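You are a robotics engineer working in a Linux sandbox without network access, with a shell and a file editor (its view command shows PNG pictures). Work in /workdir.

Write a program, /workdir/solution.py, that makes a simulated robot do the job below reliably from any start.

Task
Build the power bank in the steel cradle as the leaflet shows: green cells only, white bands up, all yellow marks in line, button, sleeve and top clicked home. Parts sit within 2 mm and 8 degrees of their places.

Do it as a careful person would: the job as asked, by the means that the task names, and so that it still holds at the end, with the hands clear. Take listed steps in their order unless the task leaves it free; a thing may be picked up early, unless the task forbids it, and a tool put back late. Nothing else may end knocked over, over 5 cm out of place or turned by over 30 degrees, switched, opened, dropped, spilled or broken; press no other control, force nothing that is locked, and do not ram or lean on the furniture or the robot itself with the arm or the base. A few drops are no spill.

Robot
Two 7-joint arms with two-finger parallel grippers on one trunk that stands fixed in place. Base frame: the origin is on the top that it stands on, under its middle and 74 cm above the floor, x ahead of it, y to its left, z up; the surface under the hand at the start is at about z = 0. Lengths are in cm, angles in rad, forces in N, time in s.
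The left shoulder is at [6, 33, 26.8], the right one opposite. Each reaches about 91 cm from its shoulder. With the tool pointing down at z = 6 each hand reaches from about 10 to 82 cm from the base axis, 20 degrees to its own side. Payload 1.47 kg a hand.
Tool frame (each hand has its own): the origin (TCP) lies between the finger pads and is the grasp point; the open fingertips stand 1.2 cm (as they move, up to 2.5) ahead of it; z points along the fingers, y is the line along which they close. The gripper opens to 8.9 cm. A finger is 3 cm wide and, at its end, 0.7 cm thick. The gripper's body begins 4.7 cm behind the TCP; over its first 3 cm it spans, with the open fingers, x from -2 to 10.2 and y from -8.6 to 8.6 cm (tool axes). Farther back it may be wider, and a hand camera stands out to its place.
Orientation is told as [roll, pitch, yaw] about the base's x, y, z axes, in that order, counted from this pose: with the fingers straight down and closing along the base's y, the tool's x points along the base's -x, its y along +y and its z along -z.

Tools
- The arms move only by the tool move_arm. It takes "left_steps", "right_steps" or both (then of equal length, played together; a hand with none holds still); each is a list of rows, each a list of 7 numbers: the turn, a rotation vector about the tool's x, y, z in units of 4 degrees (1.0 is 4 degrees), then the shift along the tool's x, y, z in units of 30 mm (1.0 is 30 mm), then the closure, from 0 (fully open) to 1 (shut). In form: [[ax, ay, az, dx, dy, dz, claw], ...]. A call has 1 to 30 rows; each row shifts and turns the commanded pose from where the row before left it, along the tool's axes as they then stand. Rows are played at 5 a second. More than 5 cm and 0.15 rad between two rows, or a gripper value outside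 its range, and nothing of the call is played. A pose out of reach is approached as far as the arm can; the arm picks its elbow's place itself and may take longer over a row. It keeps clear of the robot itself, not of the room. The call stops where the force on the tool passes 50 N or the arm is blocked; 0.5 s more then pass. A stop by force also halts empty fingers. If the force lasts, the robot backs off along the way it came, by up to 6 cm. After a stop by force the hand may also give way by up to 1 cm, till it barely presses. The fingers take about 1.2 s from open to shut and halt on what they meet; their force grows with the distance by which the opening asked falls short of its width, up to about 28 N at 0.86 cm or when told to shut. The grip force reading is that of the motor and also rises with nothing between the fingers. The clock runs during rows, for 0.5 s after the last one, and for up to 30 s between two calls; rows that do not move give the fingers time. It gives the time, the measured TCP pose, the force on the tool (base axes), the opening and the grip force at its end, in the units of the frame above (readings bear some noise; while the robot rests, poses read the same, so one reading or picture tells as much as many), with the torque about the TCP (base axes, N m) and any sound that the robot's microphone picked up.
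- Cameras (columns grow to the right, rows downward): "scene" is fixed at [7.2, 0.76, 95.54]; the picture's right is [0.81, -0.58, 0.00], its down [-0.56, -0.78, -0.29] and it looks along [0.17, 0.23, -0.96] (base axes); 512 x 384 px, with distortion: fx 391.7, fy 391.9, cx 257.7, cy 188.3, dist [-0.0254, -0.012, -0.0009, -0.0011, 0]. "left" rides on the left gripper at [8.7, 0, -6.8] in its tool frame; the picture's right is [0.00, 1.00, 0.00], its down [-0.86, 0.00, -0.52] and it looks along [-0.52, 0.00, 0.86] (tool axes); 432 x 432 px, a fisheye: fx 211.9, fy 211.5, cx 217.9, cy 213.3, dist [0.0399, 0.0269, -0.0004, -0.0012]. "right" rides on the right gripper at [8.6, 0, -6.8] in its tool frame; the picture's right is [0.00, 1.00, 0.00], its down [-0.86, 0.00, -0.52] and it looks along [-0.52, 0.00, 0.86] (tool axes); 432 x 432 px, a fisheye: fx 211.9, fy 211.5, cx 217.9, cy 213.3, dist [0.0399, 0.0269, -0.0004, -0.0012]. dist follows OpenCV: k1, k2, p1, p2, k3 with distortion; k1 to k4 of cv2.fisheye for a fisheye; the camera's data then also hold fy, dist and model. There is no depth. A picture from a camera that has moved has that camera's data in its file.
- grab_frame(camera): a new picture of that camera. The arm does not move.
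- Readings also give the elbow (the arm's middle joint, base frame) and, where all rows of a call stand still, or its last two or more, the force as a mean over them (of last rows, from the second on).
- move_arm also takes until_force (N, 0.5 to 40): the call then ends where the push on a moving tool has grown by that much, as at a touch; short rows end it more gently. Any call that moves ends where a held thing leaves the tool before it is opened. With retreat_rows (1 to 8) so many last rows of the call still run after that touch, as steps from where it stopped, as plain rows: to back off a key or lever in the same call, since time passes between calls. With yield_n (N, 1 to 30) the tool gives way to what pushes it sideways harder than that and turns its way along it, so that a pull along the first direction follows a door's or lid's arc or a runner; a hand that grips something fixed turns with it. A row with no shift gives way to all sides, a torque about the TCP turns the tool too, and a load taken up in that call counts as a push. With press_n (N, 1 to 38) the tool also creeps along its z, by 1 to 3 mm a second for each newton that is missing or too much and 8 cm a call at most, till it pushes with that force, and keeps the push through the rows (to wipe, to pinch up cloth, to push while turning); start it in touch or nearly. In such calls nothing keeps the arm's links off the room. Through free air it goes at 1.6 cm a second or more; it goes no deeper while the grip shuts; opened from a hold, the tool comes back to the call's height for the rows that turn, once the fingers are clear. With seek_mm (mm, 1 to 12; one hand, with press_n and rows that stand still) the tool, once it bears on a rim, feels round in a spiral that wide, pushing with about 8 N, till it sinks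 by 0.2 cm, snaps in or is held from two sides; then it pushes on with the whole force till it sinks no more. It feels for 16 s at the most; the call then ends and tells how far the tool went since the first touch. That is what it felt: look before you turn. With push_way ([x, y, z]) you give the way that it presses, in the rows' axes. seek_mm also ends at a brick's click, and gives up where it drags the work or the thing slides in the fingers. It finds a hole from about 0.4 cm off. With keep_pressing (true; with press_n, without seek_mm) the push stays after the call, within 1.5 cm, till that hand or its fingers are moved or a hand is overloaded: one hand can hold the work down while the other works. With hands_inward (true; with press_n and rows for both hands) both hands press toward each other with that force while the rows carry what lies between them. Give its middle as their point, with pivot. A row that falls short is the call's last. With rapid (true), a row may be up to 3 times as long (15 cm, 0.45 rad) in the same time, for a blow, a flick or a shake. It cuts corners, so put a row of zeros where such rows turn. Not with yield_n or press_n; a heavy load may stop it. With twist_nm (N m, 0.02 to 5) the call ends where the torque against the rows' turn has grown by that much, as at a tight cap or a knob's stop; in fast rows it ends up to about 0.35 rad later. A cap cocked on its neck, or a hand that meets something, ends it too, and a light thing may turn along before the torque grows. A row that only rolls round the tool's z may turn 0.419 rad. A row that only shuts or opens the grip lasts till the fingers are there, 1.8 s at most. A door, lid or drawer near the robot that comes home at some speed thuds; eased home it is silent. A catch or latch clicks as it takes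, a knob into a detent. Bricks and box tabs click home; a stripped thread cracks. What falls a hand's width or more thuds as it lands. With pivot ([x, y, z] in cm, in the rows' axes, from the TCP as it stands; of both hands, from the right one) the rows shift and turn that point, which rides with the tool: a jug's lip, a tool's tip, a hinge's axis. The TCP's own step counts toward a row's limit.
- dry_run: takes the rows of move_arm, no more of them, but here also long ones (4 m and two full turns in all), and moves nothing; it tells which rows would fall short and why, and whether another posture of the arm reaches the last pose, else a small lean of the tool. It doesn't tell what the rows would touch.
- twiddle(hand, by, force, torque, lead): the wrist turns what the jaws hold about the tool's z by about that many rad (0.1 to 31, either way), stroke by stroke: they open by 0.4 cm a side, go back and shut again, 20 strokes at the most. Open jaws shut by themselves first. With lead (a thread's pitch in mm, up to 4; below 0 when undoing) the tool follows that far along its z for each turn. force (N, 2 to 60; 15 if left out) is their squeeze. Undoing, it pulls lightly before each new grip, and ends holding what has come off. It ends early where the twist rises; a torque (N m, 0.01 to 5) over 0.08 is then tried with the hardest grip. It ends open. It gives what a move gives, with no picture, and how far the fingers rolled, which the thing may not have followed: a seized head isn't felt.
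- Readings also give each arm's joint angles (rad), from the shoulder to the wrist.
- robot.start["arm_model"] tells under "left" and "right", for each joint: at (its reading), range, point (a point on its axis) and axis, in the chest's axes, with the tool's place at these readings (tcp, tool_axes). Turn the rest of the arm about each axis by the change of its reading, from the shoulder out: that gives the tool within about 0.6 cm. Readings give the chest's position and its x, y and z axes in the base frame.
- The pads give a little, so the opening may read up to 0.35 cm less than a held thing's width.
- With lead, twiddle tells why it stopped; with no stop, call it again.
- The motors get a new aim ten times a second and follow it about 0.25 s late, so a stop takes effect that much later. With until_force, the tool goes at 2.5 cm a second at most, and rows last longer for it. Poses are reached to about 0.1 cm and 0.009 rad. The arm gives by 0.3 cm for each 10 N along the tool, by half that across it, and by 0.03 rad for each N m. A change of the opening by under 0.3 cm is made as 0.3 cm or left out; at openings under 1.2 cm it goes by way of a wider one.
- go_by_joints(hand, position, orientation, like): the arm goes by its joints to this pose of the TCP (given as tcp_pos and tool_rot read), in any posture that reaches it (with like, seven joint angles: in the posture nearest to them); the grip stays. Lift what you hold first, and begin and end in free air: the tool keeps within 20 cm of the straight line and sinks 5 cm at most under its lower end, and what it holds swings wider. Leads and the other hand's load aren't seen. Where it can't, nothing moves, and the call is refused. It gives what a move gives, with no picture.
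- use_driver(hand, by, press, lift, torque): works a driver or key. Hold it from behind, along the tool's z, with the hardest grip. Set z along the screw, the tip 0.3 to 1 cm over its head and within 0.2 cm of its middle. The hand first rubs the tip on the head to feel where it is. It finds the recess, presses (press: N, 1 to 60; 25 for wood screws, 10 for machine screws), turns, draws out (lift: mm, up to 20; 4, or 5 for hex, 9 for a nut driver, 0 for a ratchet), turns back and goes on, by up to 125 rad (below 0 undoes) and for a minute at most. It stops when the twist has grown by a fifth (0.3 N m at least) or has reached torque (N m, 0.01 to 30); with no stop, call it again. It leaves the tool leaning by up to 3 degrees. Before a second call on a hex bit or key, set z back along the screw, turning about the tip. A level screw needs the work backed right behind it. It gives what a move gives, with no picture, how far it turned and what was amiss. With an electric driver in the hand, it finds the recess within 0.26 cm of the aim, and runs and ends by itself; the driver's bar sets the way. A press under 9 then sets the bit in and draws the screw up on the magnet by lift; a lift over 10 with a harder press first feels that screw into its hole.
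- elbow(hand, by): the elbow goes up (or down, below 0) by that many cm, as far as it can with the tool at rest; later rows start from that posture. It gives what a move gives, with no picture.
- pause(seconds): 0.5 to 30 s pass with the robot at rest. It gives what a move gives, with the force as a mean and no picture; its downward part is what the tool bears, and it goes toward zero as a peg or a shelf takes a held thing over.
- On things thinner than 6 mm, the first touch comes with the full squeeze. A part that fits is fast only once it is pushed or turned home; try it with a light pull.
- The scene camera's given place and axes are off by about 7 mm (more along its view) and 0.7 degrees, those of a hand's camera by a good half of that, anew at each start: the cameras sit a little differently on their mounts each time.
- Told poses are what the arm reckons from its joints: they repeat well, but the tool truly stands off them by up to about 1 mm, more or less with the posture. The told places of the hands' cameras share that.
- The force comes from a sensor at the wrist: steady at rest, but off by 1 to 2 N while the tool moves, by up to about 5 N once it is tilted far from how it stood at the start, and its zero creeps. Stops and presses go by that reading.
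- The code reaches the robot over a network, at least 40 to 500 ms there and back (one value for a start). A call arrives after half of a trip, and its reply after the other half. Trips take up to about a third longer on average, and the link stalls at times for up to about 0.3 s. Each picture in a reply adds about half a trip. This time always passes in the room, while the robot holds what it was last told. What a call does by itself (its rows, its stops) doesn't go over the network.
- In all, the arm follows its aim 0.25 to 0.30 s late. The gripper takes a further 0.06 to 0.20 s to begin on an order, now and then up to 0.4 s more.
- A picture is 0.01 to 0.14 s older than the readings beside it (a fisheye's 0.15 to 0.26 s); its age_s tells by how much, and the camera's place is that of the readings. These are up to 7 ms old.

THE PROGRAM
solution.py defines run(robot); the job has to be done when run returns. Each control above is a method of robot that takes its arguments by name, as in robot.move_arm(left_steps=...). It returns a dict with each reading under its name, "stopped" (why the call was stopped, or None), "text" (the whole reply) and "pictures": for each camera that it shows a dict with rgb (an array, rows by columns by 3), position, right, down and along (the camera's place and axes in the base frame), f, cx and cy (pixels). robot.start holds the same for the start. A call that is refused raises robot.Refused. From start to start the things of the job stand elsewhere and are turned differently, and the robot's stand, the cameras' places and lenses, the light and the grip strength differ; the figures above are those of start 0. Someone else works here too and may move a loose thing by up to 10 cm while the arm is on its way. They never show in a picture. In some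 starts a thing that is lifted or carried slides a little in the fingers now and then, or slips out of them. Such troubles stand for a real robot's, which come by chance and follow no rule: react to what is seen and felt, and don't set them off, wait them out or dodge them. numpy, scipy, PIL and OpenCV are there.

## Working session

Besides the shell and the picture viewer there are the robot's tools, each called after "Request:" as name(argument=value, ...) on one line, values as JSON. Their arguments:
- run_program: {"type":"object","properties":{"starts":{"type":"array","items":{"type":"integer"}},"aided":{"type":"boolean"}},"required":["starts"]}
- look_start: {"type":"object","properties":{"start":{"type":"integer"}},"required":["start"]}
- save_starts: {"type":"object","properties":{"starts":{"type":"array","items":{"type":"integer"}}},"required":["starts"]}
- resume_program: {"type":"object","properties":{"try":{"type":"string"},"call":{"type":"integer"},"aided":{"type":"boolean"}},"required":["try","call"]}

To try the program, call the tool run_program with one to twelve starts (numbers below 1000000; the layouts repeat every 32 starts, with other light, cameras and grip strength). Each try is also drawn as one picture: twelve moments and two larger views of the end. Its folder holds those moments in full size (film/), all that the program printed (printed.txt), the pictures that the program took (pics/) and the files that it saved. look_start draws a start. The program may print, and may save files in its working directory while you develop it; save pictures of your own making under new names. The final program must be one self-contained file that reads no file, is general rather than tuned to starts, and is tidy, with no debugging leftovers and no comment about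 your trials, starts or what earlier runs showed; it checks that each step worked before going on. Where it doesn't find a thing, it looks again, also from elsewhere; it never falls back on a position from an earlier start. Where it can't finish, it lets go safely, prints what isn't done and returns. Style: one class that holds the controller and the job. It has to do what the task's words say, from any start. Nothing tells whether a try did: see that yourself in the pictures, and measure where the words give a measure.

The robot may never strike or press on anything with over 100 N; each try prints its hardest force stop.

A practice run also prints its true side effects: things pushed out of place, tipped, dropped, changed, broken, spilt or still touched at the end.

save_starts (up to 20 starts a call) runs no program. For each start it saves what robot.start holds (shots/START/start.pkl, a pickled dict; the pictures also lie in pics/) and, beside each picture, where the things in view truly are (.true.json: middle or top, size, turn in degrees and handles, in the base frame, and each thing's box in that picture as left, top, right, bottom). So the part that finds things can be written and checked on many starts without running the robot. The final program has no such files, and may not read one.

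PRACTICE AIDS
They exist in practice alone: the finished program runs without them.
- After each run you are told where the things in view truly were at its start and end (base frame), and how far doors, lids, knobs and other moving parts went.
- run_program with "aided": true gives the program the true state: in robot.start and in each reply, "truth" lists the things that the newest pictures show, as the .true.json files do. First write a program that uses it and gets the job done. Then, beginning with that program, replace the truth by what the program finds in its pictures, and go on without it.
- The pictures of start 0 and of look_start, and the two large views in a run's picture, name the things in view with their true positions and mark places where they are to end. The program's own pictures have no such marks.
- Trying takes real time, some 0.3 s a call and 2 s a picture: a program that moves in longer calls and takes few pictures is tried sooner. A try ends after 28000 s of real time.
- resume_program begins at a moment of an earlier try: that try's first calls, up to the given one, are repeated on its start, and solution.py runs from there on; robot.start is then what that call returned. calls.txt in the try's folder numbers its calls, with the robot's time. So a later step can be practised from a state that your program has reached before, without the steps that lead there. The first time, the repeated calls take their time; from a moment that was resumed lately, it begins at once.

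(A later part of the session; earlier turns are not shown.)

```bash
cd /workdir && cat src/m1.py
```

```text
    # ------------------------------------------------------------------ the link to the robot

    def call(self, control, **arguments):
        reply = getattr(self.robot, control)(**arguments)
        self.state.update(reply)
        self.clicks += "snap" in reply["text"]
        return reply

    def reading(self, name, hand=None):
        return np.array(self.state[f"{hand or self.hand}_{name}"], float)

    def joints(self, hand=None):
        return self.reading("joint angles", hand)

    def tool(self, hand=None):
        turn = Rotation.from_euler("xyz", self.reading("tool_rot", hand)).as_matrix()
        return pose(self.reading("tcp_pos", hand), turn @ TOOL_DOWN)

    def opening(self, hand=None):
        return float(np.clip(self.reading("opening", hand), 0, FULL_OPENING))

    def rows(self, goal, step=2.0):
        """Rows of move_arm for the straight line from the tool's pose to the goal."""
        here = self.tool()
        turn, shift = turn_between(here, goal), goal[:3, 3] - here[:3, 3]
        count = int(min(29, max(np.linalg.norm(shift) / step, np.linalg.norm(turn) / 0.1))) + 1
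        rows = []
        for i in range(count):
            axes = here[:3, :3] @ Rotation.from_rotvec(turn * i / count).as_matrix()
            row = [*np.degrees(turn / count) / 4, *axes.T @ shift / count / 3, self.claw[self.hand]]
            rows.append([float(value) for value in row])
        return rows

    def play(self, rows, **options):
        return self.call("move_arm", **{f"{self.hand}_steps": rows}, **options)

    def still(self, count):
        return [[0.0] * 6 + [self.claw[self.hand]] for _ in range(count)]

    def line(self, goal, step=2.0, **options):
        return self.play(self.rows(goal, step), **options)

    def set_fingers(self, opening):
        self.claw[self.hand] = float(np.clip(1 - opening / FULL_OPENING, 0, 1))
        return self.play(self.still(2))

    # ------------------------------------------------------------------ kinematics

    def read_arm(self, hand):
        """The arm's joint axes, tool pose and body with all joints at zero."""
        model = self.robot.start["arm_model"][hand]
        chest = pose(self.state["chest position"], np.transpose(self.state["chest axes"]))
        arm = Record(limits=np.array(model["range"]), points=apply(chest, model["point"]),
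                     axes=np.array(model["axis"]) @ chest[:3, :3].T,
                     tool=chest @ pose(model["tcp"], np.transpose(model["tool_axes"])),
                     usual=np.array(model["at"]), rest=None, trail=[], shunned=[])
        arm.limits[4] = np.clip(arm.limits[4], -FOREARM_ROLL, FOREARM_ROLL)
        arm.axes /= np.linalg.norm(arm.axes, axis=1)[:, None]
        links = self.links(arm, -np.array([model["at"]]))[0]
        arm.points = np.array([apply(T, p) for T, p in zip(links[1:], arm.points)])
        arm.axes = np.round([T[:3, :3] @ a for T, a in zip(links[1:], arm.axes)])
        arm.tool = links[7] @ arm.tool
        arm.tool[:3, :3] = np.round(arm.tool[:3, :3])
        arm.foot = arm.points[0] * [1, 1, 0]
        mirror = [1, np.sign(arm.foot[1]), 1]
        parts = [beads(arm.foot + np.multiply(a, mirror), arm.foot + np.multiply(b, mirror), r)
                 for _, a, b, r in ARM_CAPSULES]
        arm.spheres = np.vstack(parts)
        arm.link = np.repeat([capsule[0] for capsule in ARM_CAPSULES], [len(p) for p in parts])
        return arm

    @staticmethod
    def links(arm, postures):
        """For each posture, the displacement of the foot and of each of the seven links."""
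        moves = np.tile(np.eye(4), (len(postures), 8, 1, 1))
        for i, (axis, point) in enumerate(zip(arm.axes, arm.points)):
            joint = moves[:, i + 1].copy()
            joint[:, :3, :3] = spin(axis, postures[:, i])
            joint[:, :3, 3] = point - joint[:, :3, :3] @ point
            moves[:, i + 1] = moves[:, i] @ joint
        return moves

    def tools_at(self, postures, hand=None):
        arm = self.arms[hand or self.hand]
        return self.links(arm, np.atleast_2d(postures))[:, 7] @ arm.tool

    def postures_for(self, goal, last_joint=None):
        """Postures that put the tool at the goal, in closed form for many last joint angles."""
        arm = self.arms[self.hand]
        shoulder, elbow, wrist = arm.points[[0, 3, 5]]
        way = arm.axes[0, 2]
        q7 = np.linspace(*arm.limits[6], 240) if last_joint is None else last_joint
        move = goal @ inverse(arm.tool)
        back = spin(arm.axes[6], -q7)
        R6 = move[:3, :3] @ back
        reach = shoulder - apply(move, back @ (wrist - arm.points[6]) + arm.points[6])
        fore, upper = wrist - elbow, shoulder - elbow
        with np.errstate(invalid="ignore"):
            bend = (fore @ fore + upper @ upper - (reach ** 2).sum(1)) / 2
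            bend = np.arccos(bend / np.linalg.norm(fore) / np.linalg.norm(upper))
            q4 = (np.arctan2(*upper[::2]) - np.arctan2(*fore[::2])) % (2 * np.pi) - bend
            u = np.einsum("nji,nj->ni", R6, reach)
            v = spin(arm.axes[3], -q4) @ upper - fore
            spread = np.arccos(v[:, 2] / np.hypot(u[:, 0], u[:, 2]))
        found = []
        for wrist_side, shoulder_side in itertools.product((1, -1), repeat=2):
            q6 = np.arctan2(-u[:, 0], u[:, 2]) + wrist_side * spread
            w = np.einsum("nij,nj->ni", spin(arm.axes[5], q6), u)
            q5 = way * (np.arctan2(v[:, 1], v[:, 0]) - np.arctan2(w[:, 1], w[:, 0]))
            R3 = R6 @ spin(arm.axes[5], -q6) @ spin(arm.axes[4], -q5) @ spin(arm.axes[3], -q4)
            q2 = shoulder_side * np.arccos(np.clip(R3[:, 2, 2], -1, 1))
            q1 = way * np.arctan2(shoulder_side * R3[:, 1, 2], shoulder_side * R3[:, 0, 2])
            q3 = way * np.arctan2(shoulder_side * R3[:, 2, 1], -shoulder_side * R3[:, 2, 0])
            found.append(np.column_stack([wrap(q1), q2, wrap(q3), q4, wrap(q5), wrap(q6), q7]))
        found = np.vstack(found)
        return found[self.within_limits(found)]

    def within_limits(self, postures):
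        low, high = self.arms[self.hand].limits.T
        return ((postures > low + 0.05) & (postures < high - 0.05)).all(1)

    def follow(self, postures, goal):
        """The postures after the least joint motion to a nearby goal, and which got there."""
        arm = self.arms[self.hand]
        postures = postures.copy()
        for _ in range(4):
            links = self.links(arm, postures)
            tools = links[:, 7] @ arm.tool
            turn = Rotation.from_matrix(goal[:3, :3] @ tools[:, :3, :3].transpose(0, 2, 1))
            error = np.hstack([(goal[:3, 3] - tools[:, :3, 3]) / 20, turn.as_rotvec()])
            axes = np.einsum("nijk,ik->nij", links[:, 1:, :3, :3], arm.axes)
            points = np.einsum("nijk,ik->nij", links[:, 1:, :3, :3], arm.points)
            lever = tools[:, None, :3, 3] - points - links[:, 1:, :3, 3]
            J = np.concatenate([np.cross(axes, lever) / 20, axes], 2)
            normal = J.transpose(0, 2, 1) @ J + 1e-3 * np.eye(6)
            postures += (J @ np.linalg.solve(normal, error[..., None]))[..., 0]
        return postures, (np.abs(error).max(1) < 3e-3) & self.within_limits(postures)

    # ------------------------------------------------------------------ keeping clear

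    @staticmethod
    def hand_spheres(opening):
        """The gripper and its camera as spheres in the tool frame, the finger pads last."""
        tip, pad = tip_ahead(opening), opening / 2
        body = [beads((0, -3, -6.9), (0, 3, -6.9), 2.3), beads((0, -2.5, -10), (0, 2.5, -10), 3.2),
                beads((2, 0, -12.5), (8, 0, -8.5), 1.5), [[9.4, 0, -8.0, 2.6]]]
        pads = []
        for side in (1, -1):
            knuckle = (0, side * (pad + 2.6), tip - 6.1)
            body.append(beads((0, side * 3.5, -9.1), knuckle, 1.6))
            body.append(beads(knuckle, (0, side * (pad + 1.1), tip - 4.4), 1.4))
            for back, r in ((0.3, 0.38), (0.9, 0.4), (1.6, 0.45), (2.4, 0.5), (3.2, 0.6)):
                pads.append(np.linspace((r - 1.55, side * (pad + r), tip - back, r),
                                        (1.55 - r, side * (pad + r), tip - back, r), 4))
        return np.vstack(body), np.vstack(pads)

    def body_spheres(self, hand, posture=None):
        """An arm and its gripper as spheres in the base frame, as it stands or in a posture."""
        arm = self.arms[hand]
        links = self.links(arm, (self.joints(hand) if posture is None else posture)[None])[0]
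        own = [[*apply(links[i], s[:3]), s[3]] for i, s in zip(arm.link, arm.spheres)]
        gripper = np.vstack(self.hand_spheres(self.opening(hand)))
        tool = self.tool(hand) if posture is None else links[7] @ arm.tool
        gripper[:, :3] = apply(tool, gripper[:, :3])
        return np.vstack([own, gripper])

    def surroundings(self, opening, ignore=(), load=None):
        """All that a clearance test needs: the moving spheres and the things in their way."""
        body, pads = self.hand_spheres(opening)
        fine = pads if load is None else np.vstack([pads, load])
        boxes = [(thing.pose @ pose(solid.middle), solid.half)
                 for thing in self.others(self.held, *ignore) for solid in thing.kind.solids]
        other = OTHER[self.hand]
        fixed = np.vstack([self.body_spheres(other, self.arms[other].rest),
                           *(beads(*capsule) for capsule in MAST_CAPSULES)])
        feet = np.vstack([beads(arm.foot + a, arm.foot + b, radius)
                          for arm in self.arms.values() for a, b, radius in FOOT_CAPSULES])
        moving = np.vstack([body, fine])
        return Record(spheres=moving, fine=np.arange(len(moving)) >= len(body),
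                      fixed=fixed, feet=feet,
                      into=np.reshape([inverse(T) for T, _ in boxes], (-1, 4, 4)),
                      half=np.reshape([half for _, half in boxes], (-1, 3)))

    @staticmethod
    def box_gaps(centres, world):
        """Distance from each point to the nearest box."""
        into = world.into[:, :3].astype(np.float32)
        local = centres.reshape(-1, 3).astype(np.float32) @ into[:, :, :3].reshape(-1, 3).T
        beyond = np.abs(local.reshape(len(local), len(into), 3) + into[:, :, 3]) - world.half.astype("f")
        np.maximum(beyond, 0, out=beyond)
        squares = np.einsum("nbk,nbk->nb", beyond, beyond).min(1, initial=1e4)
        return np.sqrt(squares).reshape(centres.shape[:-1])

    @staticmethod
    def sphere_gaps(a, a_radii, b, b_radii):
        """Least gap between two sets of spheres, for each posture."""
        square = ((a * a).sum(-1)[..., None] + (b * b).sum(-1)[..., None, :]
                  - 2 * a @ np.swapaxes(b, -1, -2))
        return (np.sqrt(np.maximum(square, 0)) - a_radii[:, None] - b_radii).min((-1, -2))

    def hand_room(self, tools, world):
        """Spare room (cm) round the gripper and its load; below zero it is too close."""
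        centres = world.spheres[:, :3] @ tools[:, :3, :3].transpose(0, 2, 1) + tools[:, None, :3, 3]
        gaps = self.box_gaps(centres, world)
        gaps = np.where(world.fine, gaps, np.minimum(gaps, centres[..., 2]))
        return (gaps - world.spheres[:, 3] - np.where(world.fine, 0.15, 0.5)).min(1)

    def handiness(self, postures, links):
        """How far (about cm) postures are from a low elbow, a wound-up shoulder or a raised tool."""
        arm = self.arms[self.hand]
        elbow = links[:, 4, 2] @ np.r_[arm.points[3], 1]
        tools = links[:, 7] @ arm.tool
        return np.min([elbow - np.interp(postures[:, 3], (1.0, 1.8), (33, 42)),
                       15 * (2.5 - np.abs(postures[:, 0] + postures[:, 2])),
                       30 * (-tools[:, 2, 2] - 0.1), tools[:, 0, 3] + 12], axis=0)

    def arm_room(self, postures, world):
        """Spare room (cm) between the arm and the room, the other arm and itself."""
        arm = self.arms[self.hand]
        links = self.links(arm, postures)
        tools = links[:, 7] @ arm.tool
        chosen = ~world.fine | (np.arange(len(world.fine)) % 3 == 0)
        gripper = (world.spheres - np.outer(world.fine, (0, 0, 0, FINGER_LEEWAY)))[chosen]
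        own = links[:, arm.link]
        centres = np.concatenate([
            (own[..., :3, :3] @ arm.spheres[:, :3, None])[..., 0] + own[..., :3, 3],
            gripper[:, :3] @ tools[:, :3, :3].transpose(0, 2, 1) + tools[:, None, :3, 3]], 1)
        radii = np.concatenate([arm.spheres[:, 3], gripper[:, 3]])
        link = np.concatenate([arm.link, np.full(len(gripper), 7)])
        swing = (link > 1) & (link < 7)
        gaps = np.minimum(self.box_gaps(centres[:, swing], world), centres[:, swing, 2] - 0.7)
        room = (gaps - radii[swing] - np.where(link[swing] < 5, ELBOW_GAP, WRIST_GAP)).min(1)
        room = np.minimum(room, self.handiness(postures, links))
        near = world.fixed[np.linalg.norm(world.fixed[:, :2] - arm.foot[:2], axis=1) < 85]
        for outer, fixed in ((link > 1, near), (link > 4, world.feet)):
            room = np.minimum(room, self.sphere_gaps(centres[:, outer], radii[outer],
                                                     fixed[:, :3], fixed[:, 3]) - 2.5)
        for outer, inner in ((link >= 6, link <= 3), (link == 5, link <= 2), (link == 7, link == 4),
                             (link == 7, (link == 5) & (radii > 3.9)), (link == 3, link == 0)):
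            room = np.minimum(room, self.sphere_gaps(centres[:, outer], radii[outer],
                                                     centres[:, inner], radii[inner]) - SELF_GAP)
        for shunned in arm.shunned:
            room = np.minimum(room, 20 * (np.abs((postures - shunned) * JOINT_WEIGHTS).max(1) - 0.15))
        return room

    def posture_along(self, way, world, near):
        """The roomiest handy posture at way[0] from which the tool can go that way, or None."""
        if self.hand_room(np.array(way), world).min() < 0:
            return None
        postures = self.postures_for(way[-1])
        effort = np.linalg.norm((postures - near) * JOINT_WEIGHTS, axis=1)
        postures = postures[np.argsort(effort)][:480:3]
        room = np.full(len(postures), 4.0)
        low, high = self.arms[self.hand].limits.T
        for goal in way[::-1]:
            if len(postures):
                before = postures
                postures, good = self.follow(before, goal)
                slack = 15 * np.minimum(postures - low, high - postures).min(1)
                room = np.minimum(np.minimum(room, slack), self.arm_room(postures, world))
                good &= (room > LEAST_ROOM) & (np.abs(postures - before).max(1) < 0.4)
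                postures, room = postures[good], room[good]
        if not len(postures):
            return None
        cost = (np.linalg.norm((postures - near) * JOINT_WEIGHTS, axis=1)
                + 2 * (1 - room / 4) ** 2 + 3 * np.maximum(0.5 - room, 0))
        return Record(posture=postures[cost.argmin()], cost=cost.min(), room=room[cost.argmin()])

    def route(self, start, goal, world):
        """Postures to pass through, by two trees grown toward each other; None if there is none."""
        def spare(postures):
            tools = self.tools_at(postures)
            lowest = (tools[:, 2, :3] @ world.spheres[:, :3].T + tools[:, 2, 3:] - world.spheres[:, 3]).min(1)
            lean = np.arccos(np.clip(-tools[:, 2, 2], -1, 1))
            return np.min([self.arm_room(postures, world), self.hand_room(tools, world) - 1.0,
                           lowest - CLEAR_HEIGHT + 1.0, 20 * (most_lean + 0.7 * freedom - lean),
                           highest + 25 * freedom - tools[:, 2, 3]], axis=0)

        ends, freedom = np.array([start, goal]), 0.0
        most_lean = np.arccos(np.clip(-self.tools_at(ends)[:, 2, 2], -1, 1)).max() + 0.35
        highest = self.tools_at(ends)[:, 2, 3].max() + 8
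        allowed = np.minimum(spare(ends), 0) - 0.05

        def free_share(a, b):
            count = int(np.abs((b - a) * JOINT_WEIGHTS).max() / 0.03) + 2
            postures = np.linspace(a, b, count)
            away = np.abs((postures[:, None] - ends) * JOINT_WEIGHTS).max(2)
            needed = (allowed * np.clip(1.5 - away / 0.3, 0, 1)).min(1)
            for first in range(0, count, 20):
                part = slice(first, first + 20)
                blocked = np.flatnonzero(spare(postures[part]) < needed[part])
                if len(blocked):
                    return max(first + blocked[0] - 2, 0) / (count - 1)
            return 1.0

        def grow(tree, target):
            tips = np.array([branch[-1] for branch in tree])
            branch = tree[np.linalg.norm((tips - target) * JOINT_WEIGHTS, axis=1).argmin()]
            share = free_share(branch[-1], target)
            if share > 0:
                branch = branch + [branch[-1] + share * (target - branch[-1])]
                tree.append(branch)
            return branch, share == 1

        low, high = self.arms[self.hand].limits.T
        trees, path = ([[start]], [[goal]]), [start, goal]
        trail = self.arms[self.hand].trail[:-12:-1]
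        if free_share(start, goal) == 1:
            return path
        for attempt in range(1500):
            freedom, tree = min(1.0, attempt / 400), trees[attempt % 2]
            if attempt % 2 == 0 and attempt // 2 < len(trail):
                target = trail[attempt // 2]
            elif attempt > 60 and attempt % 4 < 2:
                target = tree[self.random.integers(len(tree))][-1] + self.random.normal(0, 0.3, 7)
            else:
                target = start + self.random.uniform(-0.1, 1.1) * (goal - start)
                target += self.random.normal(0, min(0.08 + attempt / 100, 0.5 + freedom), 7)
            near, _ = grow(tree, np.clip(target, low + 0.06, high - 0.06))
            far, met = grow(trees[1 - attempt % 2], near[-1])
            if met:
                path = (near + far[-2::-1])[::-1 if attempt % 2 else 1]
                break
        else:
            return None
        short = [path.pop(0)]
        while path:
            last = next((i for i in range(len(path) - 1, 0, -1)
                         if free_share(short[-1], path[i]) == 1), 0)
            short.append(path[last])
            path = path[last + 1:]
        return short

    def move_joints(self, posture, halvings=2):
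        """One short leg of a route; tells whether the arm has taken that posture."""
        T, before = self.tools_at(posture)[0], self.joints()
        angles = Rotation.from_matrix(T[:3, :3] @ TOOL_DOWN).as_euler("xyz")
        try:
            reply = self.call("go_by_joints", hand=self.hand, position=T[:3, 3].tolist(),
                              orientation=angles.tolist(), like=posture.tolist())
        except self.robot.Refused:
            if halvings:
                return all(self.move_joints(part, halvings - 1) for part in ((before + posture) / 2, posture))
            self.arms[self.hand].shunned.append(posture)
            return False
        self.arms[self.hand].trail.append(before)
        self.check_hold()
        if reply["stopped"] and "left the tool" not in reply["stopped"]:
            self.arms[self.hand].shunned.append(0.5 * (self.joints() + posture))
            self.move_joints(before)
            return False
        off = self.joints() - posture
        if abs(posture[1]) < 0.15:  # with the upper arm upright, joints 1 and 3 share one axis
            off[[0, 2]] = off[0] + off[2]
        return not reply["stopped"] and np.abs(off).max() < 0.3

    def travel(self, goal, world):
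        """Takes the arm to a posture by a free route, in short legs that keep to that route."""
        for _ in range(4):
            path = self.route(self.joints(), goal, world)
            if path is None:
                break
            legs = [np.linspace(a, b, int(np.abs((b - a) * JOINT_WEIGHTS).max() / 0.6) + 2)[1:]
                    for a, b in zip(path, path[1:])]
            if all(self.move_joints(posture) for posture in np.vstack(legs)):
                return
        self.arms[self.hand].shunned.append(goal)
        raise Setback("there is no free route for the arm")
```

```bash
cd /workdir && cat src/m2.py src/m3.py
```

```text
    # ------------------------------------------------------------------ pictures

    def view_of(self, picture, hand):
        """A hand camera's picture, with what the fits need to know of it."""
        axes = np.transpose([picture["right"], picture["down"], picture["along"]])
        rgb = cv2.GaussianBlur(picture["rgb"].astype(np.float32), (0, 0), 0.7)
        robot = np.vstack([self.body_spheres("left"), self.body_spheres("right"),
                           *(beads(*capsule) for capsule in MAST_CAPSULES)])
        robot = robot[np.linalg.norm(robot[:, :3] - picture["position"], axis=1) > robot[:, 3] + 2]
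        view = Record(hand=hand, rgb=rgb, size=np.array(rgb.shape[1::-1]), robot=robot,
                      lens=picture["dist"],
                      told=pose(picture["position"], Rotation.from_matrix(axes).as_matrix()),
                      focal=np.array([picture["f"], picture["fy"]]),
                      middle=np.array([picture["cx"], picture["cy"]]))
        gx, gy = cv2.Sobel(rgb, -1, 1, 0) / 8, cv2.Sobel(rgb, -1, 0, 1) / 8
        slopes = np.array([np.linalg.norm(gx * np.cos(a) + gy * np.sin(a), axis=2)
                           for a in np.arange(8, dtype=np.float32) * np.float32(np.pi / 8)])
        usual = cv2.GaussianBlur(slopes.max(0), (0, 0), 2.5) + 2 * np.median(slopes.max(0))
        view.edges = np.clip((slopes - np.roll(slopes, 4, 0)) / usual, 0, 1).astype(np.float16)
        return view

    def camera(self, view):
        return view.told @ self.mounts[view.hand]

    def project(self, view, points):
        """Pixels of points given in the base frame."""
        local = apply(inverse(self.camera(view)), points)
        radius = np.linalg.norm(local[..., :2], axis=-1) + 1e-9
        angle = np.arctan2(radius, local[..., 2])
        bent = angle * np.polyval([*view.lens[::-1], 1], angle ** 2)
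        return view.middle + view.focal * local[..., :2] * (bent / radius)[..., None]

    @staticmethod
    def sample(image, pixels):
        """An image's values between its pixels."""
        pixels = np.clip(pixels, 0, np.array(image.shape[1::-1]) - 1.001)
        x, y = np.moveaxis(pixels.astype(int), -1, 0)
        u, v = np.moveaxis(pixels % 1, -1, 0).reshape(2, *x.shape, *[1] * (image.ndim - 2))
        return ((1 - v) * ((1 - u) * image[y, x] + u * image[y, x + 1])
                + v * ((1 - u) * image[y + 1, x] + u * image[y + 1, x + 1]))

    def in_sight(self, view, points, things, margin=-0.04):
        """Which points lie in the picture, hidden neither by the robot nor by those things."""
        eye, pixels = self.camera(view)[:3, 3], self.project(view, points)
        seen = ((pixels > 4) & (pixels < view.size - 5)).all(1)
        angles = (pixels - view.middle) / view.focal
        seen &= (np.linalg.norm(angles, axis=1) < 1.12) & (angles[:, 1] < 0.62)  # lens rim, palm
        ways, centres = points[seen] - eye, view.robot[:, :3] - eye
        dots, squares = ways @ centres.T, (ways ** 2).sum(1, keepdims=True)
        share = np.clip(dots / squares, 0, 1)
        gaps = (centres ** 2).sum(1) - 2 * share * dots + share ** 2 * squares
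        clear = (gaps > (1.12 * view.robot[:, 3] + 0.06) ** 2).all(1)
        for thing in things:
            into = inverse(thing.pose)
            for solid in thing.kind.solids:
                outside = solid.normals @ apply(into, eye) - solid.limits - margin
                rates = ways @ (solid.normals @ into[:3, :3]).T + 1e-12
                enter = np.where(rates < 0, -outside / rates, 0).max(1)
                clear &= enter > np.where(rates > 0, -outside / rates, 1).min(1)
        seen[seen] = clear
        return seen

    def edges_of(self, view, thing):
        """Points on a thing's edges as this view has them, and the way each edge runs."""
        eye, kind = apply(inverse(thing.pose), self.camera(view)[:3, 3]), thing.kind
        points, ways = [], []
        for shape in kind.solids + kind.lines + kind.marks:
            for z in {shape.high, shape.low if shape.half[2] > 0.1 else shape.high}:
                points.append(np.insert(shape.outline, 2, z, axis=1))
                ways.append(np.insert(shape.along, 2, 0, axis=1))
            heights = np.arange(shape.low + 0.15, shape.high - 0.1, 0.25)
            bearing = np.angle((shape.ring - eye[:2]) @ [1, 1j] / ((shape.middle - eye) @ [1, 1j, 0]))
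            if np.ptp(bearing) < 2.5:
                for side in shape.ring[[bearing.argmin(), bearing.argmax()]]:
                    points.append(np.c_[np.tile(side, (len(heights), 1)), heights])
                    ways.append(np.tile(UP, (len(heights), 1)))
        return apply(thing.pose, np.vstack(points)), np.vstack(ways) @ thing.pose[:3, :3].T

    def shown_edges(self, view, things, others):
        """The visible edge points of things, and the direction across each edge in the picture."""
        points, ways = (np.vstack(x) for x in zip(*(self.edges_of(view, t) for t in things)))
        seen = self.in_sight(view, points, [*things, *others])
        points, ways = points[seen], ways[seen]
        across = (self.project(view, points + 0.01 * ways) - self.project(view, points))[:, ::-1]
        return points, across * [1, -1] / (np.linalg.norm(across, axis=1, keepdims=True) + 1e-12)

    def pixel_rates(self, view, points, frame):
        """How the pixels of points change as the points shift along and turn about a frame."""
        pixels, axes = self.project(view, points), frame[:3, :3].T
        moves = [*axes, *(np.cross(axis, points - frame[:3, 3]) for axis in axes)]
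        return np.stack([self.project(view, points + 1e-4 * m) - pixels for m in moves], -1) / 1e-4

    def find_edges(self, view, pixels, across, reach):
        """How far across from each pixel the picture has an edge, and how clear that is (0..1)."""
        steps = np.arange(-4, 4.1, 0.5)
        spots = pixels[:, None] + steps[:, None] * across[:, None]
        along = across[:, None, ::-1] * [1, -1]
        profile = sum(self.sample(view.rgb, spots + k * along) for k in (-1.2, 0, 1.2)) / 3
        slope = np.linalg.norm(profile[:, 2:] - profile[:, :-2], axis=2)
        before, at, after = slope[:, :-2], slope[:, 1:-1], slope[:, 2:]
        peaks = (at > before) & (at >= after) & (at > 0.3 * slope.max(1, keepdims=True))
        offsets = steps[2:-2] + 0.25 * (after - before) / np.maximum(2 * at - before - after, 1e-6)
        best = (peaks * at * np.exp(-0.5 * (offsets / reach) ** 2)).argmax(1)
        chosen = np.arange(len(pixels)), best
        found = peaks[chosen]
        return np.where(found, offsets[chosen], 0), found * np.clip(at[chosen] / 8 - 0.4, 0, 1)

    def fit(self, view, things, frame, spread, others=()):
        """Moves things as one, about a frame and within a spread, till their edges fit the view.

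        Returns the move, the share of edge points that the picture bears out, and those points.
        """
        total, prior = np.zeros(6), np.diag(1 / np.square(spread))
        for reach in (2.0, 1.5, 1.0, 1.0, 0.8):
            move = frame @ pose(total[:3], total[3:]) @ inverse(frame)
            moved = [Record(kind=t.kind, pose=move @ t.pose) for t in things]
            points, across = self.shown_edges(view, moved, others)
            if len(points) < 10:
                return None
            pixels = self.project(view, points)
            offsets, clear = self.find_edges(view, pixels, across, reach)
            rates = np.einsum("ni,nij->nj", across, self.pixel_rates(view, points, move @ frame))
            step, left = np.zeros(6), offsets
            for _ in range(3):
                weights = clear / (1 + (1.5 * left / reach) ** 2) ** 2
                normal = rates.T * weights @ rates
                step = np.linalg.solve(normal + prior, rates.T * weights @ offsets - prior @ total)
                left = offsets - rates @ step
            total += step
        move = frame @ pose(total[:3], total[3:]) @ inverse(frame)
        return Record(view=view, move=move, change=total, across=across, weights=weights,
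                      pixels=pixels + offsets[:, None] * across, count=len(points),
                      points=apply(inverse(moved[0].pose), points),
                      support=np.mean(np.minimum(2 * clear, 1) * (np.abs(left) < 0.8)))

    def adjust(self, things):
        """Corrects the cameras' mounts and the things' places so that all sightings agree."""
        hands = list(self.mounts)
        size = 6 * len(hands) + 3 * len(things)
        for scale in (3.0, 1.5, 0.8, 0.6):
            normal, pull = 1e-3 * np.eye(size), np.zeros(size)
            for i, mount in enumerate(self.mounts.values()):
                own = np.arange(6 * i, 6 * i + 6)
                normal[own, own] = 1 / MOUNT_SPREAD ** 2
                pull[own] = -np.r_[mount[:3, 3], turn_between(np.eye(4), mount)] / MOUNT_SPREAD ** 2
            for i, thing in enumerate(things):
                for seen in thing.sightings:
                    view, points = seen.view, apply(thing.pose, seen.points)
                    offsets = ((seen.pixels - self.project(view, points)) * seen.across).sum(1)
                    rates = np.concatenate([
                        -self.pixel_rates(view, points, self.camera(view)),
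                        self.pixel_rates(view, points, pose(thing.pose[:3, 3]))[..., [0, 1, 5]]], 2)
                    rates = np.einsum("ni,nij->nj", seen.across, rates)
                    weights = seen.weights / (1 + (offsets / scale) ** 2) * min(1, 60 / seen.count)
                    own = np.r_[6 * hands.index(view.hand) + np.arange(6),
                                6 * len(hands) + 3 * i + np.arange(3)]
                    normal[np.ix_(own, own)] += rates.T * weights @ rates
                    pull[own] += rates.T * weights @ offsets
            step = np.linalg.solve(normal, pull)
            for hand, change in zip(hands, step[:6 * len(hands)].reshape(-1, 6)):
                self.mounts[hand] = self.mounts[hand] @ pose(change[:3], change[3:])
            for thing, (x, y, yaw) in zip(things, step[6 * len(hands):].reshape(-1, 3)):
                turned = flat_pose(0, 0, yaw * (not thing.kind.round or thing.pose[2, 2] ** 2 < 0.5))
                thing.pose = pose(thing.pose[:3, 3] + (x, y, 0), (turned @ thing.pose)[:3, :3])

    # ------------------------------------------------------------------ finding things

    def others(self, *apart):
        """All that stands on the bench or is in the hand, apart from these things."""
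        things = [*self.fixtures, *self.stack, *self.loose]
        if self.held:
            self.held.pose = self.tool() @ self.held.in_hand
            things.append(self.held)
        return [thing for thing in things if all(thing is not t for t in apart)]

    def ground(self, spacing):
        """A grid over the part of the table where things may lie."""
        frame, spans = np.eye(4), ((8, 80), (-65, 65))
        if self.stack:
            frame, spans = self.stack[0].pose, ((-27.5, 32), (-38, 26))
        xs, ys = np.meshgrid(*(np.arange(*span, spacing) for span in spans))
        return apply(frame, np.stack([xs, ys, 0 * xs], -1))

    def read_colours(self, view):
        """Gives a view each pixel's brightness, redness and blueness relative to the table."""
        logs = np.log(view.rgb + 8)
        shades = np.stack([logs.mean(2), logs[..., 0] - logs[..., 1], logs[..., 2] - logs[..., 1]], 2)
        spots = self.ground(1.5).reshape(-1, 3)
        spots = spots[np.linalg.norm(spots - view.told[:3, 3], axis=1) < 1.8 * view.told[2, 3] + 8]
        spots = spots[self.in_sight(view, spots, self.others())]
        if len(spots) > 40:
            seen = self.sample(shades, self.project(view, spots))
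            low, high = np.percentile(seen[:, 2], (5, 25))
            table = np.median(seen[(seen[:, 2] >= low) & (seen[:, 2] <= high)], axis=0)
            alike = (np.abs(seen - table) < (0.6, 0.05, 0.05)).all(1)
            self.table_colour[view.hand] = np.median(seen[alike], axis=0) if alike.any() else table
        table = self.table_colour.get(view.hand, np.median(shades, (0, 1)))
        view.shades = (shades - table).astype(np.float32)

    @staticmethod
    def coloured(view, kind):
        return cv2.inRange(view.shades, *map(tuple, kind.colour.T.tolist())).astype(np.float32) / 255

    @staticmethod
    def resting(kind, turn, spot):
        """The pose, so turned, with the thing's middle over a spot and its foot at its level."""
        lowest = (kind.hull @ turn[:3, :3].T)[:, 2].min()
        return pose(np.subtract(spot, [*(turn[:3, :3] @ kind.middle)[:2], lowest]), turn[:3, :3])

    @staticmethod
    def middle(thing):
        return apply(thing.pose, thing.kind.middle)

    def distance(self, view, thing):
        return np.linalg.norm(self.middle(thing) - self.camera(view)[:3, 3])

    def filled(self, view, thing, others):
        """How much of a thing's inside is in sight, and how much of that has its colour."""
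        inner = apply(thing.pose, thing.kind.inner)
        seen = self.in_sight(view, inner, others)
        bare = seen & self.in_sight(view, inner, [Record(kind=thing.kind.cover, pose=thing.pose)])
        share = self.sample(self.coloured(view, thing.kind), self.project(view, inner[bare]))
        return seen.mean(), min(1.0, share.mean() / thing.kind.fill) if len(share) > 4 else 0.5

    def spills(self, view, thing):
        """How much of a rim just outside a thing's outline still has the thing's colour."""
        outline = self.project(view, apply(thing.pose, thing.kind.hull)).astype(np.float32)
        inside = np.zeros(view.rgb.shape[:2], np.uint8)
        cv2.fillConvexPoly(inside, np.rint(cv2.convexHull(outline)).astype(np.int32), 1)
        near, far = (cv2.dilate(inside, np.ones((k, k), np.uint8)) for k in (7, 13))
        return self.coloured(view, thing.kind)[far > near].mean() if inside.any() else 1.0

    def match(self, view, kind, poses, reach, others):
        """The thing that fits the view best, each pose being shifted over the table within reach."""
        colour, last = self.coloured(view, kind), view.size - 1
        distance = np.linalg.norm(poses[0][:3, 3] - self.camera(view)[:3, 3])
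        steps = np.arange(0, reach, max(distance / 190, reach / (14 if len(poses) > 1 else 28)))
        shifts = np.array(list(itertools.product(np.r_[-steps[:0:-1], steps], repeat=2)))
        found = []
        for guess in poses:
            edge, across = self.shown_edges(view, [Record(kind=kind, pose=guess)], others)
            inner = apply(guess, kind.inner[::3])
            inner = inner[self.in_sight(view, inner, others)]
            if len(edge) < 12 or len(inner) < 4:
                continue
            edge, across = edge[::1 + len(edge) // 110], across[::1 + len(edge) // 110]
            points = np.vstack([edge, inner])
            rates = self.pixel_rates(view, points, np.eye(4))[..., :2]
            pixels = self.project(view, points) + (rates @ shifts.T).transpose(2, 0, 1)
            x, y = np.clip(np.rint(pixels), 0, last).astype(int).transpose(2, 0, 1)
            way = np.rint(np.arctan2(across[:, 1], across[:, 0]) * 8 / np.pi).astype(int) % 8
            score = view.edges[way, y[:, :len(edge)], x[:, :len(edge)]].mean(1, dtype=np.float32)
            score += 0.5 * np.minimum(colour[y[:, len(edge):], x[:, len(edge):]].mean(1) / kind.fill, 1)
            found.append((score.max(), flat_pose(*shifts[score.argmax()]) @ guess))
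        best = None
        for _, guess in sorted(found, key=lambda entry: -entry[0])[:2]:
            thing = Record(kind=kind, pose=guess, sightings=[], misses=0)
            frame = pose(self.middle(thing))
            upright = kind.round and abs(guess[2, 2]) > 0.7
            seen = self.fit(view, [thing], frame, [0.3, 0.3, 0.02, 0.003, 0.003, 1e-4 if upright else 0.08], others)
            if seen:
                x, y, *_, yaw = seen.change
                thing.pose = frame @ flat_pose(x, y, yaw) @ inverse(frame) @ guess
                thing.sightings, thing.fill = [seen], self.filled(view, thing, others)[1]
                thing.quality = seen.quality = seen.support / kind.clear * min(1.0, thing.fill / 0.8)
                best = thing if best is None or thing.quality > best.quality else best
        return best

    def track(self, view, thing):
        """Adds a sighting of a known thing, or notes that it has been moved or is gone."""
        others, distance = self.others(thing), self.distance(view, thing)
        shown, fill = self.filled(view, thing, others)
        if shown < 0.3 or distance > 55:
            return
        settled = self.views_taken[view.hand] > 3 and len(thing.sightings) > 1
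        plain = shown > 0.7 and distance < 35 and thing.kind is not CRADLE
        for reach in (0.25, 1.0) if settled else (2.0,):
            found = self.match(view, thing.kind, [thing.pose], reach, others)
            if found and found.sightings[0].support * min(1, 0.45 + found.fill) > 0.65 * thing.kind.clear:
                break
        else:
            thing.misses += plain * (1 if fill > 0.4 else 3)
            if thing.misses >= min(3, 1 + len(thing.sightings)):
                self.lose(thing)
            return
        if settled and np.linalg.norm(self.middle(found) - self.middle(thing)) > 0.25 + 0.015 * distance:
            if not plain:
                return
            self.landmarks.append(Record(**vars(thing)))
            thing.sightings, thing.pose = [], found.pose
        thing.sightings, thing.misses = thing.sightings[-7:] + found.sightings, 0

    def lose(self, thing, radius=9.0):
        """Forgets where a thing is, and marks the table round its last place as worth a look."""
        self.loose = [t for t in self.loose if t is not thing]
        if len(thing.sightings) > 1:
            self.landmarks.append(thing)
            self.tumbled.add(thing.kind.name)
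        gaps = np.linalg.norm(self.patches[:, :2] - self.middle(thing)[:2], axis=1)
        self.unseen = np.maximum(self.unseen, 0.03 + np.exp(-0.5 * (gaps / radius) ** 2))

    def likely_spots(self, view, kind, turn):
        """Places where the view has the colour of a thing so turned, and no known thing is."""
        extent = np.ptp(kind.hull @ turn[:3, :3].T, axis=0)
        ground, eye = self.ground(0.4), self.camera(view)[:3, 3]
        near = np.linalg.norm(ground - eye, axis=2) < (70 if kind is CRADLE else 30 + 3 * extent.max())
        colour, votes = self.coloured(view, kind), np.zeros(near.shape, np.float32)
        heights = extent[2] * np.array([0.2, 0.5, 0.8] if extent[2] > 3 else [0.5])
        for height in heights:
            points = ground[near] + height * UP
            vote = self.sample(colour, self.project(view, points))
            behind = eye + (points[vote > 0] - eye) * eye[2] / (eye[2] - height)
            vote[vote > 0] *= (self.in_sight(view, points[vote > 0], self.fixtures[1:])
                               & self.in_sight(view, behind, self.others(*self.fixtures[1:]), 0.35))
            votes[near] += vote / len(heights)
        size = np.sqrt(extent[0] * extent[1]) / 0.4
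        inside, around = (cv2.GaussianBlur(votes, (0, 0), k * size) for k in (0.3, 0.9))
        blobs = (inside - around) / kind.fill
        window = np.ones((2 * int(size / 2) + 3,) * 2, np.uint8)
        peaks = (blobs > 0.16) & (blobs == cv2.dilate(blobs, window))
        return ground[peaks][np.argsort(-blobs[peaks])][:kind.count + 2]

    def discover(self, view, kind):
        """New things of a kind that the view shows."""
        found = []
        for turn, span in kind.rests[:None if kind.name in self.tumbled else 1]:
            yaws = np.arange(0, span, np.pi / 24) if span else [0.0]
            for spot in self.likely_spots(view, kind, turn):
                poses = [self.resting(kind, flat_pose(0, 0, yaw) @ turn, spot) for yaw in yaws]
                thing = self.match(view, kind, poses, 0.8 + 0.35 * np.ptp(kind.hull, axis=0).max(), self.others())
                if thing and self.filled(view, thing, self.others())[0] > 0.5:
                    thing.spill = self.spills(view, thing)
                    thing.quality -= max(0.0, thing.spill - 0.2) + 0.05 * (turn[2, 2] < 0.5)
                    found.append(thing)
        return found

    def overlap(self, a, b):
        """Whether either thing's middle part lies in the other."""
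        def within(thing, other):
            points = apply(inverse(other.pose) @ thing.pose, thing.kind.inner)
            return any((points @ s.normals.T < s.limits + 0.1).all(1).any() for s in other.kind.solids)
        return within(a, b) or within(b, a)

    def evidence(self, view, thing, others):
        """How well a view bears out the signs of a thing in that pose; below 0 it belies them."""
        total = 0.0
        for mark in thing.kind.signs:
            spots, beside = apply(thing.pose, mark.spots), apply(thing.pose, mark.beside)
            towards = self.camera(view)[:3, 3] - spots
            facing = (towards * (mark.normals @ thing.pose[:3, :3].T)).sum(1)
            width = mark.size * view.focal[0] * facing / (towards ** 2).sum(1)
            shown = self.in_sight(view, np.vstack([spots, beside]), [thing, *others])
            shown = shown.reshape(2, -1).all(0) & (width > 1.2) & (facing > 0.2 * np.linalg.norm(towards, axis=1))
            if shown.any():
                shades = [self.sample(view.shades, self.project(view, p[shown])) for p in (spots, beside)]
                contrast = np.median((shades[0] - shades[1]) @ mark.mix)
                total += np.clip(contrast - 1, -1, 1) * min(1.0, (width[shown].max() - 1.2) / 2)
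        return total

    def orient(self, thing):
        """Picks, among the poses with the same outline, the one that the signs bear out."""
        twins, others = thing.kind.twins, self.others(thing)
        poses = [thing.pose @ twin for twin in twins]
        scores = np.array([sum(self.evidence(seen.view, Record(kind=thing.kind, pose=T), others)
                               for seen in thing.sightings) for T in poses])
        scores += [0.6 * T[2, 2] * (abs(T[2, 2]) > 0.5) for T in poses]
        best = int(np.argmax(scores - 1e-3 * np.arange(len(twins))))
        thing.pose = poses[best]
        for seen in thing.sightings:
            seen.points = apply(inverse(twins[best]), seen.points)
        rivals = [i for i, T in enumerate(poses) if i != best
                  and (thing.pose[2, 2] > 0.9 or T[:3, 2] @ thing.pose[:3, 2] < 0)]
        thing.margin = scores[best] - max(scores[rivals], default=-9)
        thing.rivals = [poses[i] for i in rivals if scores[best] - scores[i] < 0.9]

    def place_leaflet(self, view):
        """Scores the leaflet's possible places by where the view shows paper and where table."""
        cradle = self.stack[0].pose
        spots = np.array(list(itertools.product(np.arange(-27, 30, 0.7), np.arange(12, 20, 0.4), [0])))
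        seen = apply(cradle, spots)
        near = np.linalg.norm(seen - self.camera(view)[:3, 3], axis=1) < 45
        near &= self.in_sight(view, seen, self.others(*self.fixtures[1:]), 0.3)
        if near.any():
            shades = self.sample(view.shades, self.project(view, seen[near]))
            paper = np.clip((shades[:, 2] - 0.06) / 0.04, -1, 1)
            eye = apply(inverse(cradle), self.camera(view)[:3, 3])
            for i, (y, yaw) in enumerate(self.leaflet_lines):
                into = inverse(flat_pose(0, y, yaw) @ pose(turn=(-LEAFLET_LEAN, 0, 0)))
                start, ends = apply(into, eye), apply(into, spots[near])
                behind = ends[:, 1] * start[1] < 0
                crossing = start[0] + (ends[behind, 0] - start[0]) * start[1] / (start[1] - ends[behind, 1])
                self.leaflet_scores[i] += (np.abs(crossing - self.leaflet_shifts[:, None]) < 21) @ paper[behind]
        line, shift = np.nonzero(self.leaflet_scores >= self.leaflet_scores.max() - 8)
        y, yaw = min(self.leaflet_lines[line].tolist())
        places = [flat_pose(0, y, yaw) @ flat_pose(x, 0) for x in {self.leaflet_shifts[shift.min()], self.leaflet_shifts[shift.max()]}]
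        self.fixtures = [Record(kind=BENCH, pose=cradle)] + [
            Record(kind=LEAFLET, pose=cradle @ T @ pose(turn=(-LEAFLET_LEAN, 0, 0))) for T in places]

    def clearness(self, view, points, others):
        """How surely a view would show a small thing at each of these points (0..1)."""
        gaps = np.linalg.norm(points - self.camera(view)[:3, 3], axis=1)
        return self.in_sight(view, points, others) * np.clip((40 - gaps) / 14, 0, 0.85)

    def study(self, view):
        """Brings all that is known of the bench up to date with a new view."""
        self.views_taken[view.hand] += 1
        self.read_colours(view)
        if self.stack:
            self.track(view, self.stack[0])
        else:
            found = [thing for thing in self.discover(view, CRADLE) if thing.quality > 0.7]
            for thing in found:
                self.orient(thing)
            found = [thing for thing in found if thing.margin > 0.5]
            if not found:
                return
            self.stack = [max(found, key=lambda thing: thing.quality)]
            self.stack[0].seat = np.eye(4)
            patches = self.ground(3.0).reshape(-1, 3)
            x, y, _ = apply(inverse(self.stack[0].pose), patches).T
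            self.patches = patches[((y < 15) | (x > 22)) & (np.maximum(abs(x), abs(y)) > 5) & ((abs(x - 18) > 2.5) | (abs(y + 3.5) > 11))]
            self.unseen = np.exp(-0.5 * (np.linalg.norm(self.patches - self.stack[0].pose[:3, 3], axis=1) / 20) ** 2)
        self.place_leaflet(view)
        for thing in list(self.loose):
            self.track(view, thing)
        wanted = [k for k in PARTS if sum(t.kind is k for t in self.others(*self.loose)) < k.count]
        found = [thing for thing in self.loose if len(thing.sightings) < 2 and thing.sightings[-1].view is not view]
        self.loose = [thing for thing in self.loose if all(thing is not t for t in found)]
        found += [thing for k in wanted for thing in self.discover(view, k)]
        for thing in sorted(found, key=lambda thing: -thing.quality):
            if thing.quality > 0.7 and not any(self.overlap(thing, t) for t in self.others()):
                self.loose.append(thing)
        self.adjust([self.stack[0], *self.loose, *self.landmarks])
        for thing in [self.stack[0], *self.loose]:
            if thing.sightings[-1].view is view and (thing.kind is not CRADLE):
                self.orient(thing)
        self.unseen *= 1 - self.clearness(view, self.patches, self.others())
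```

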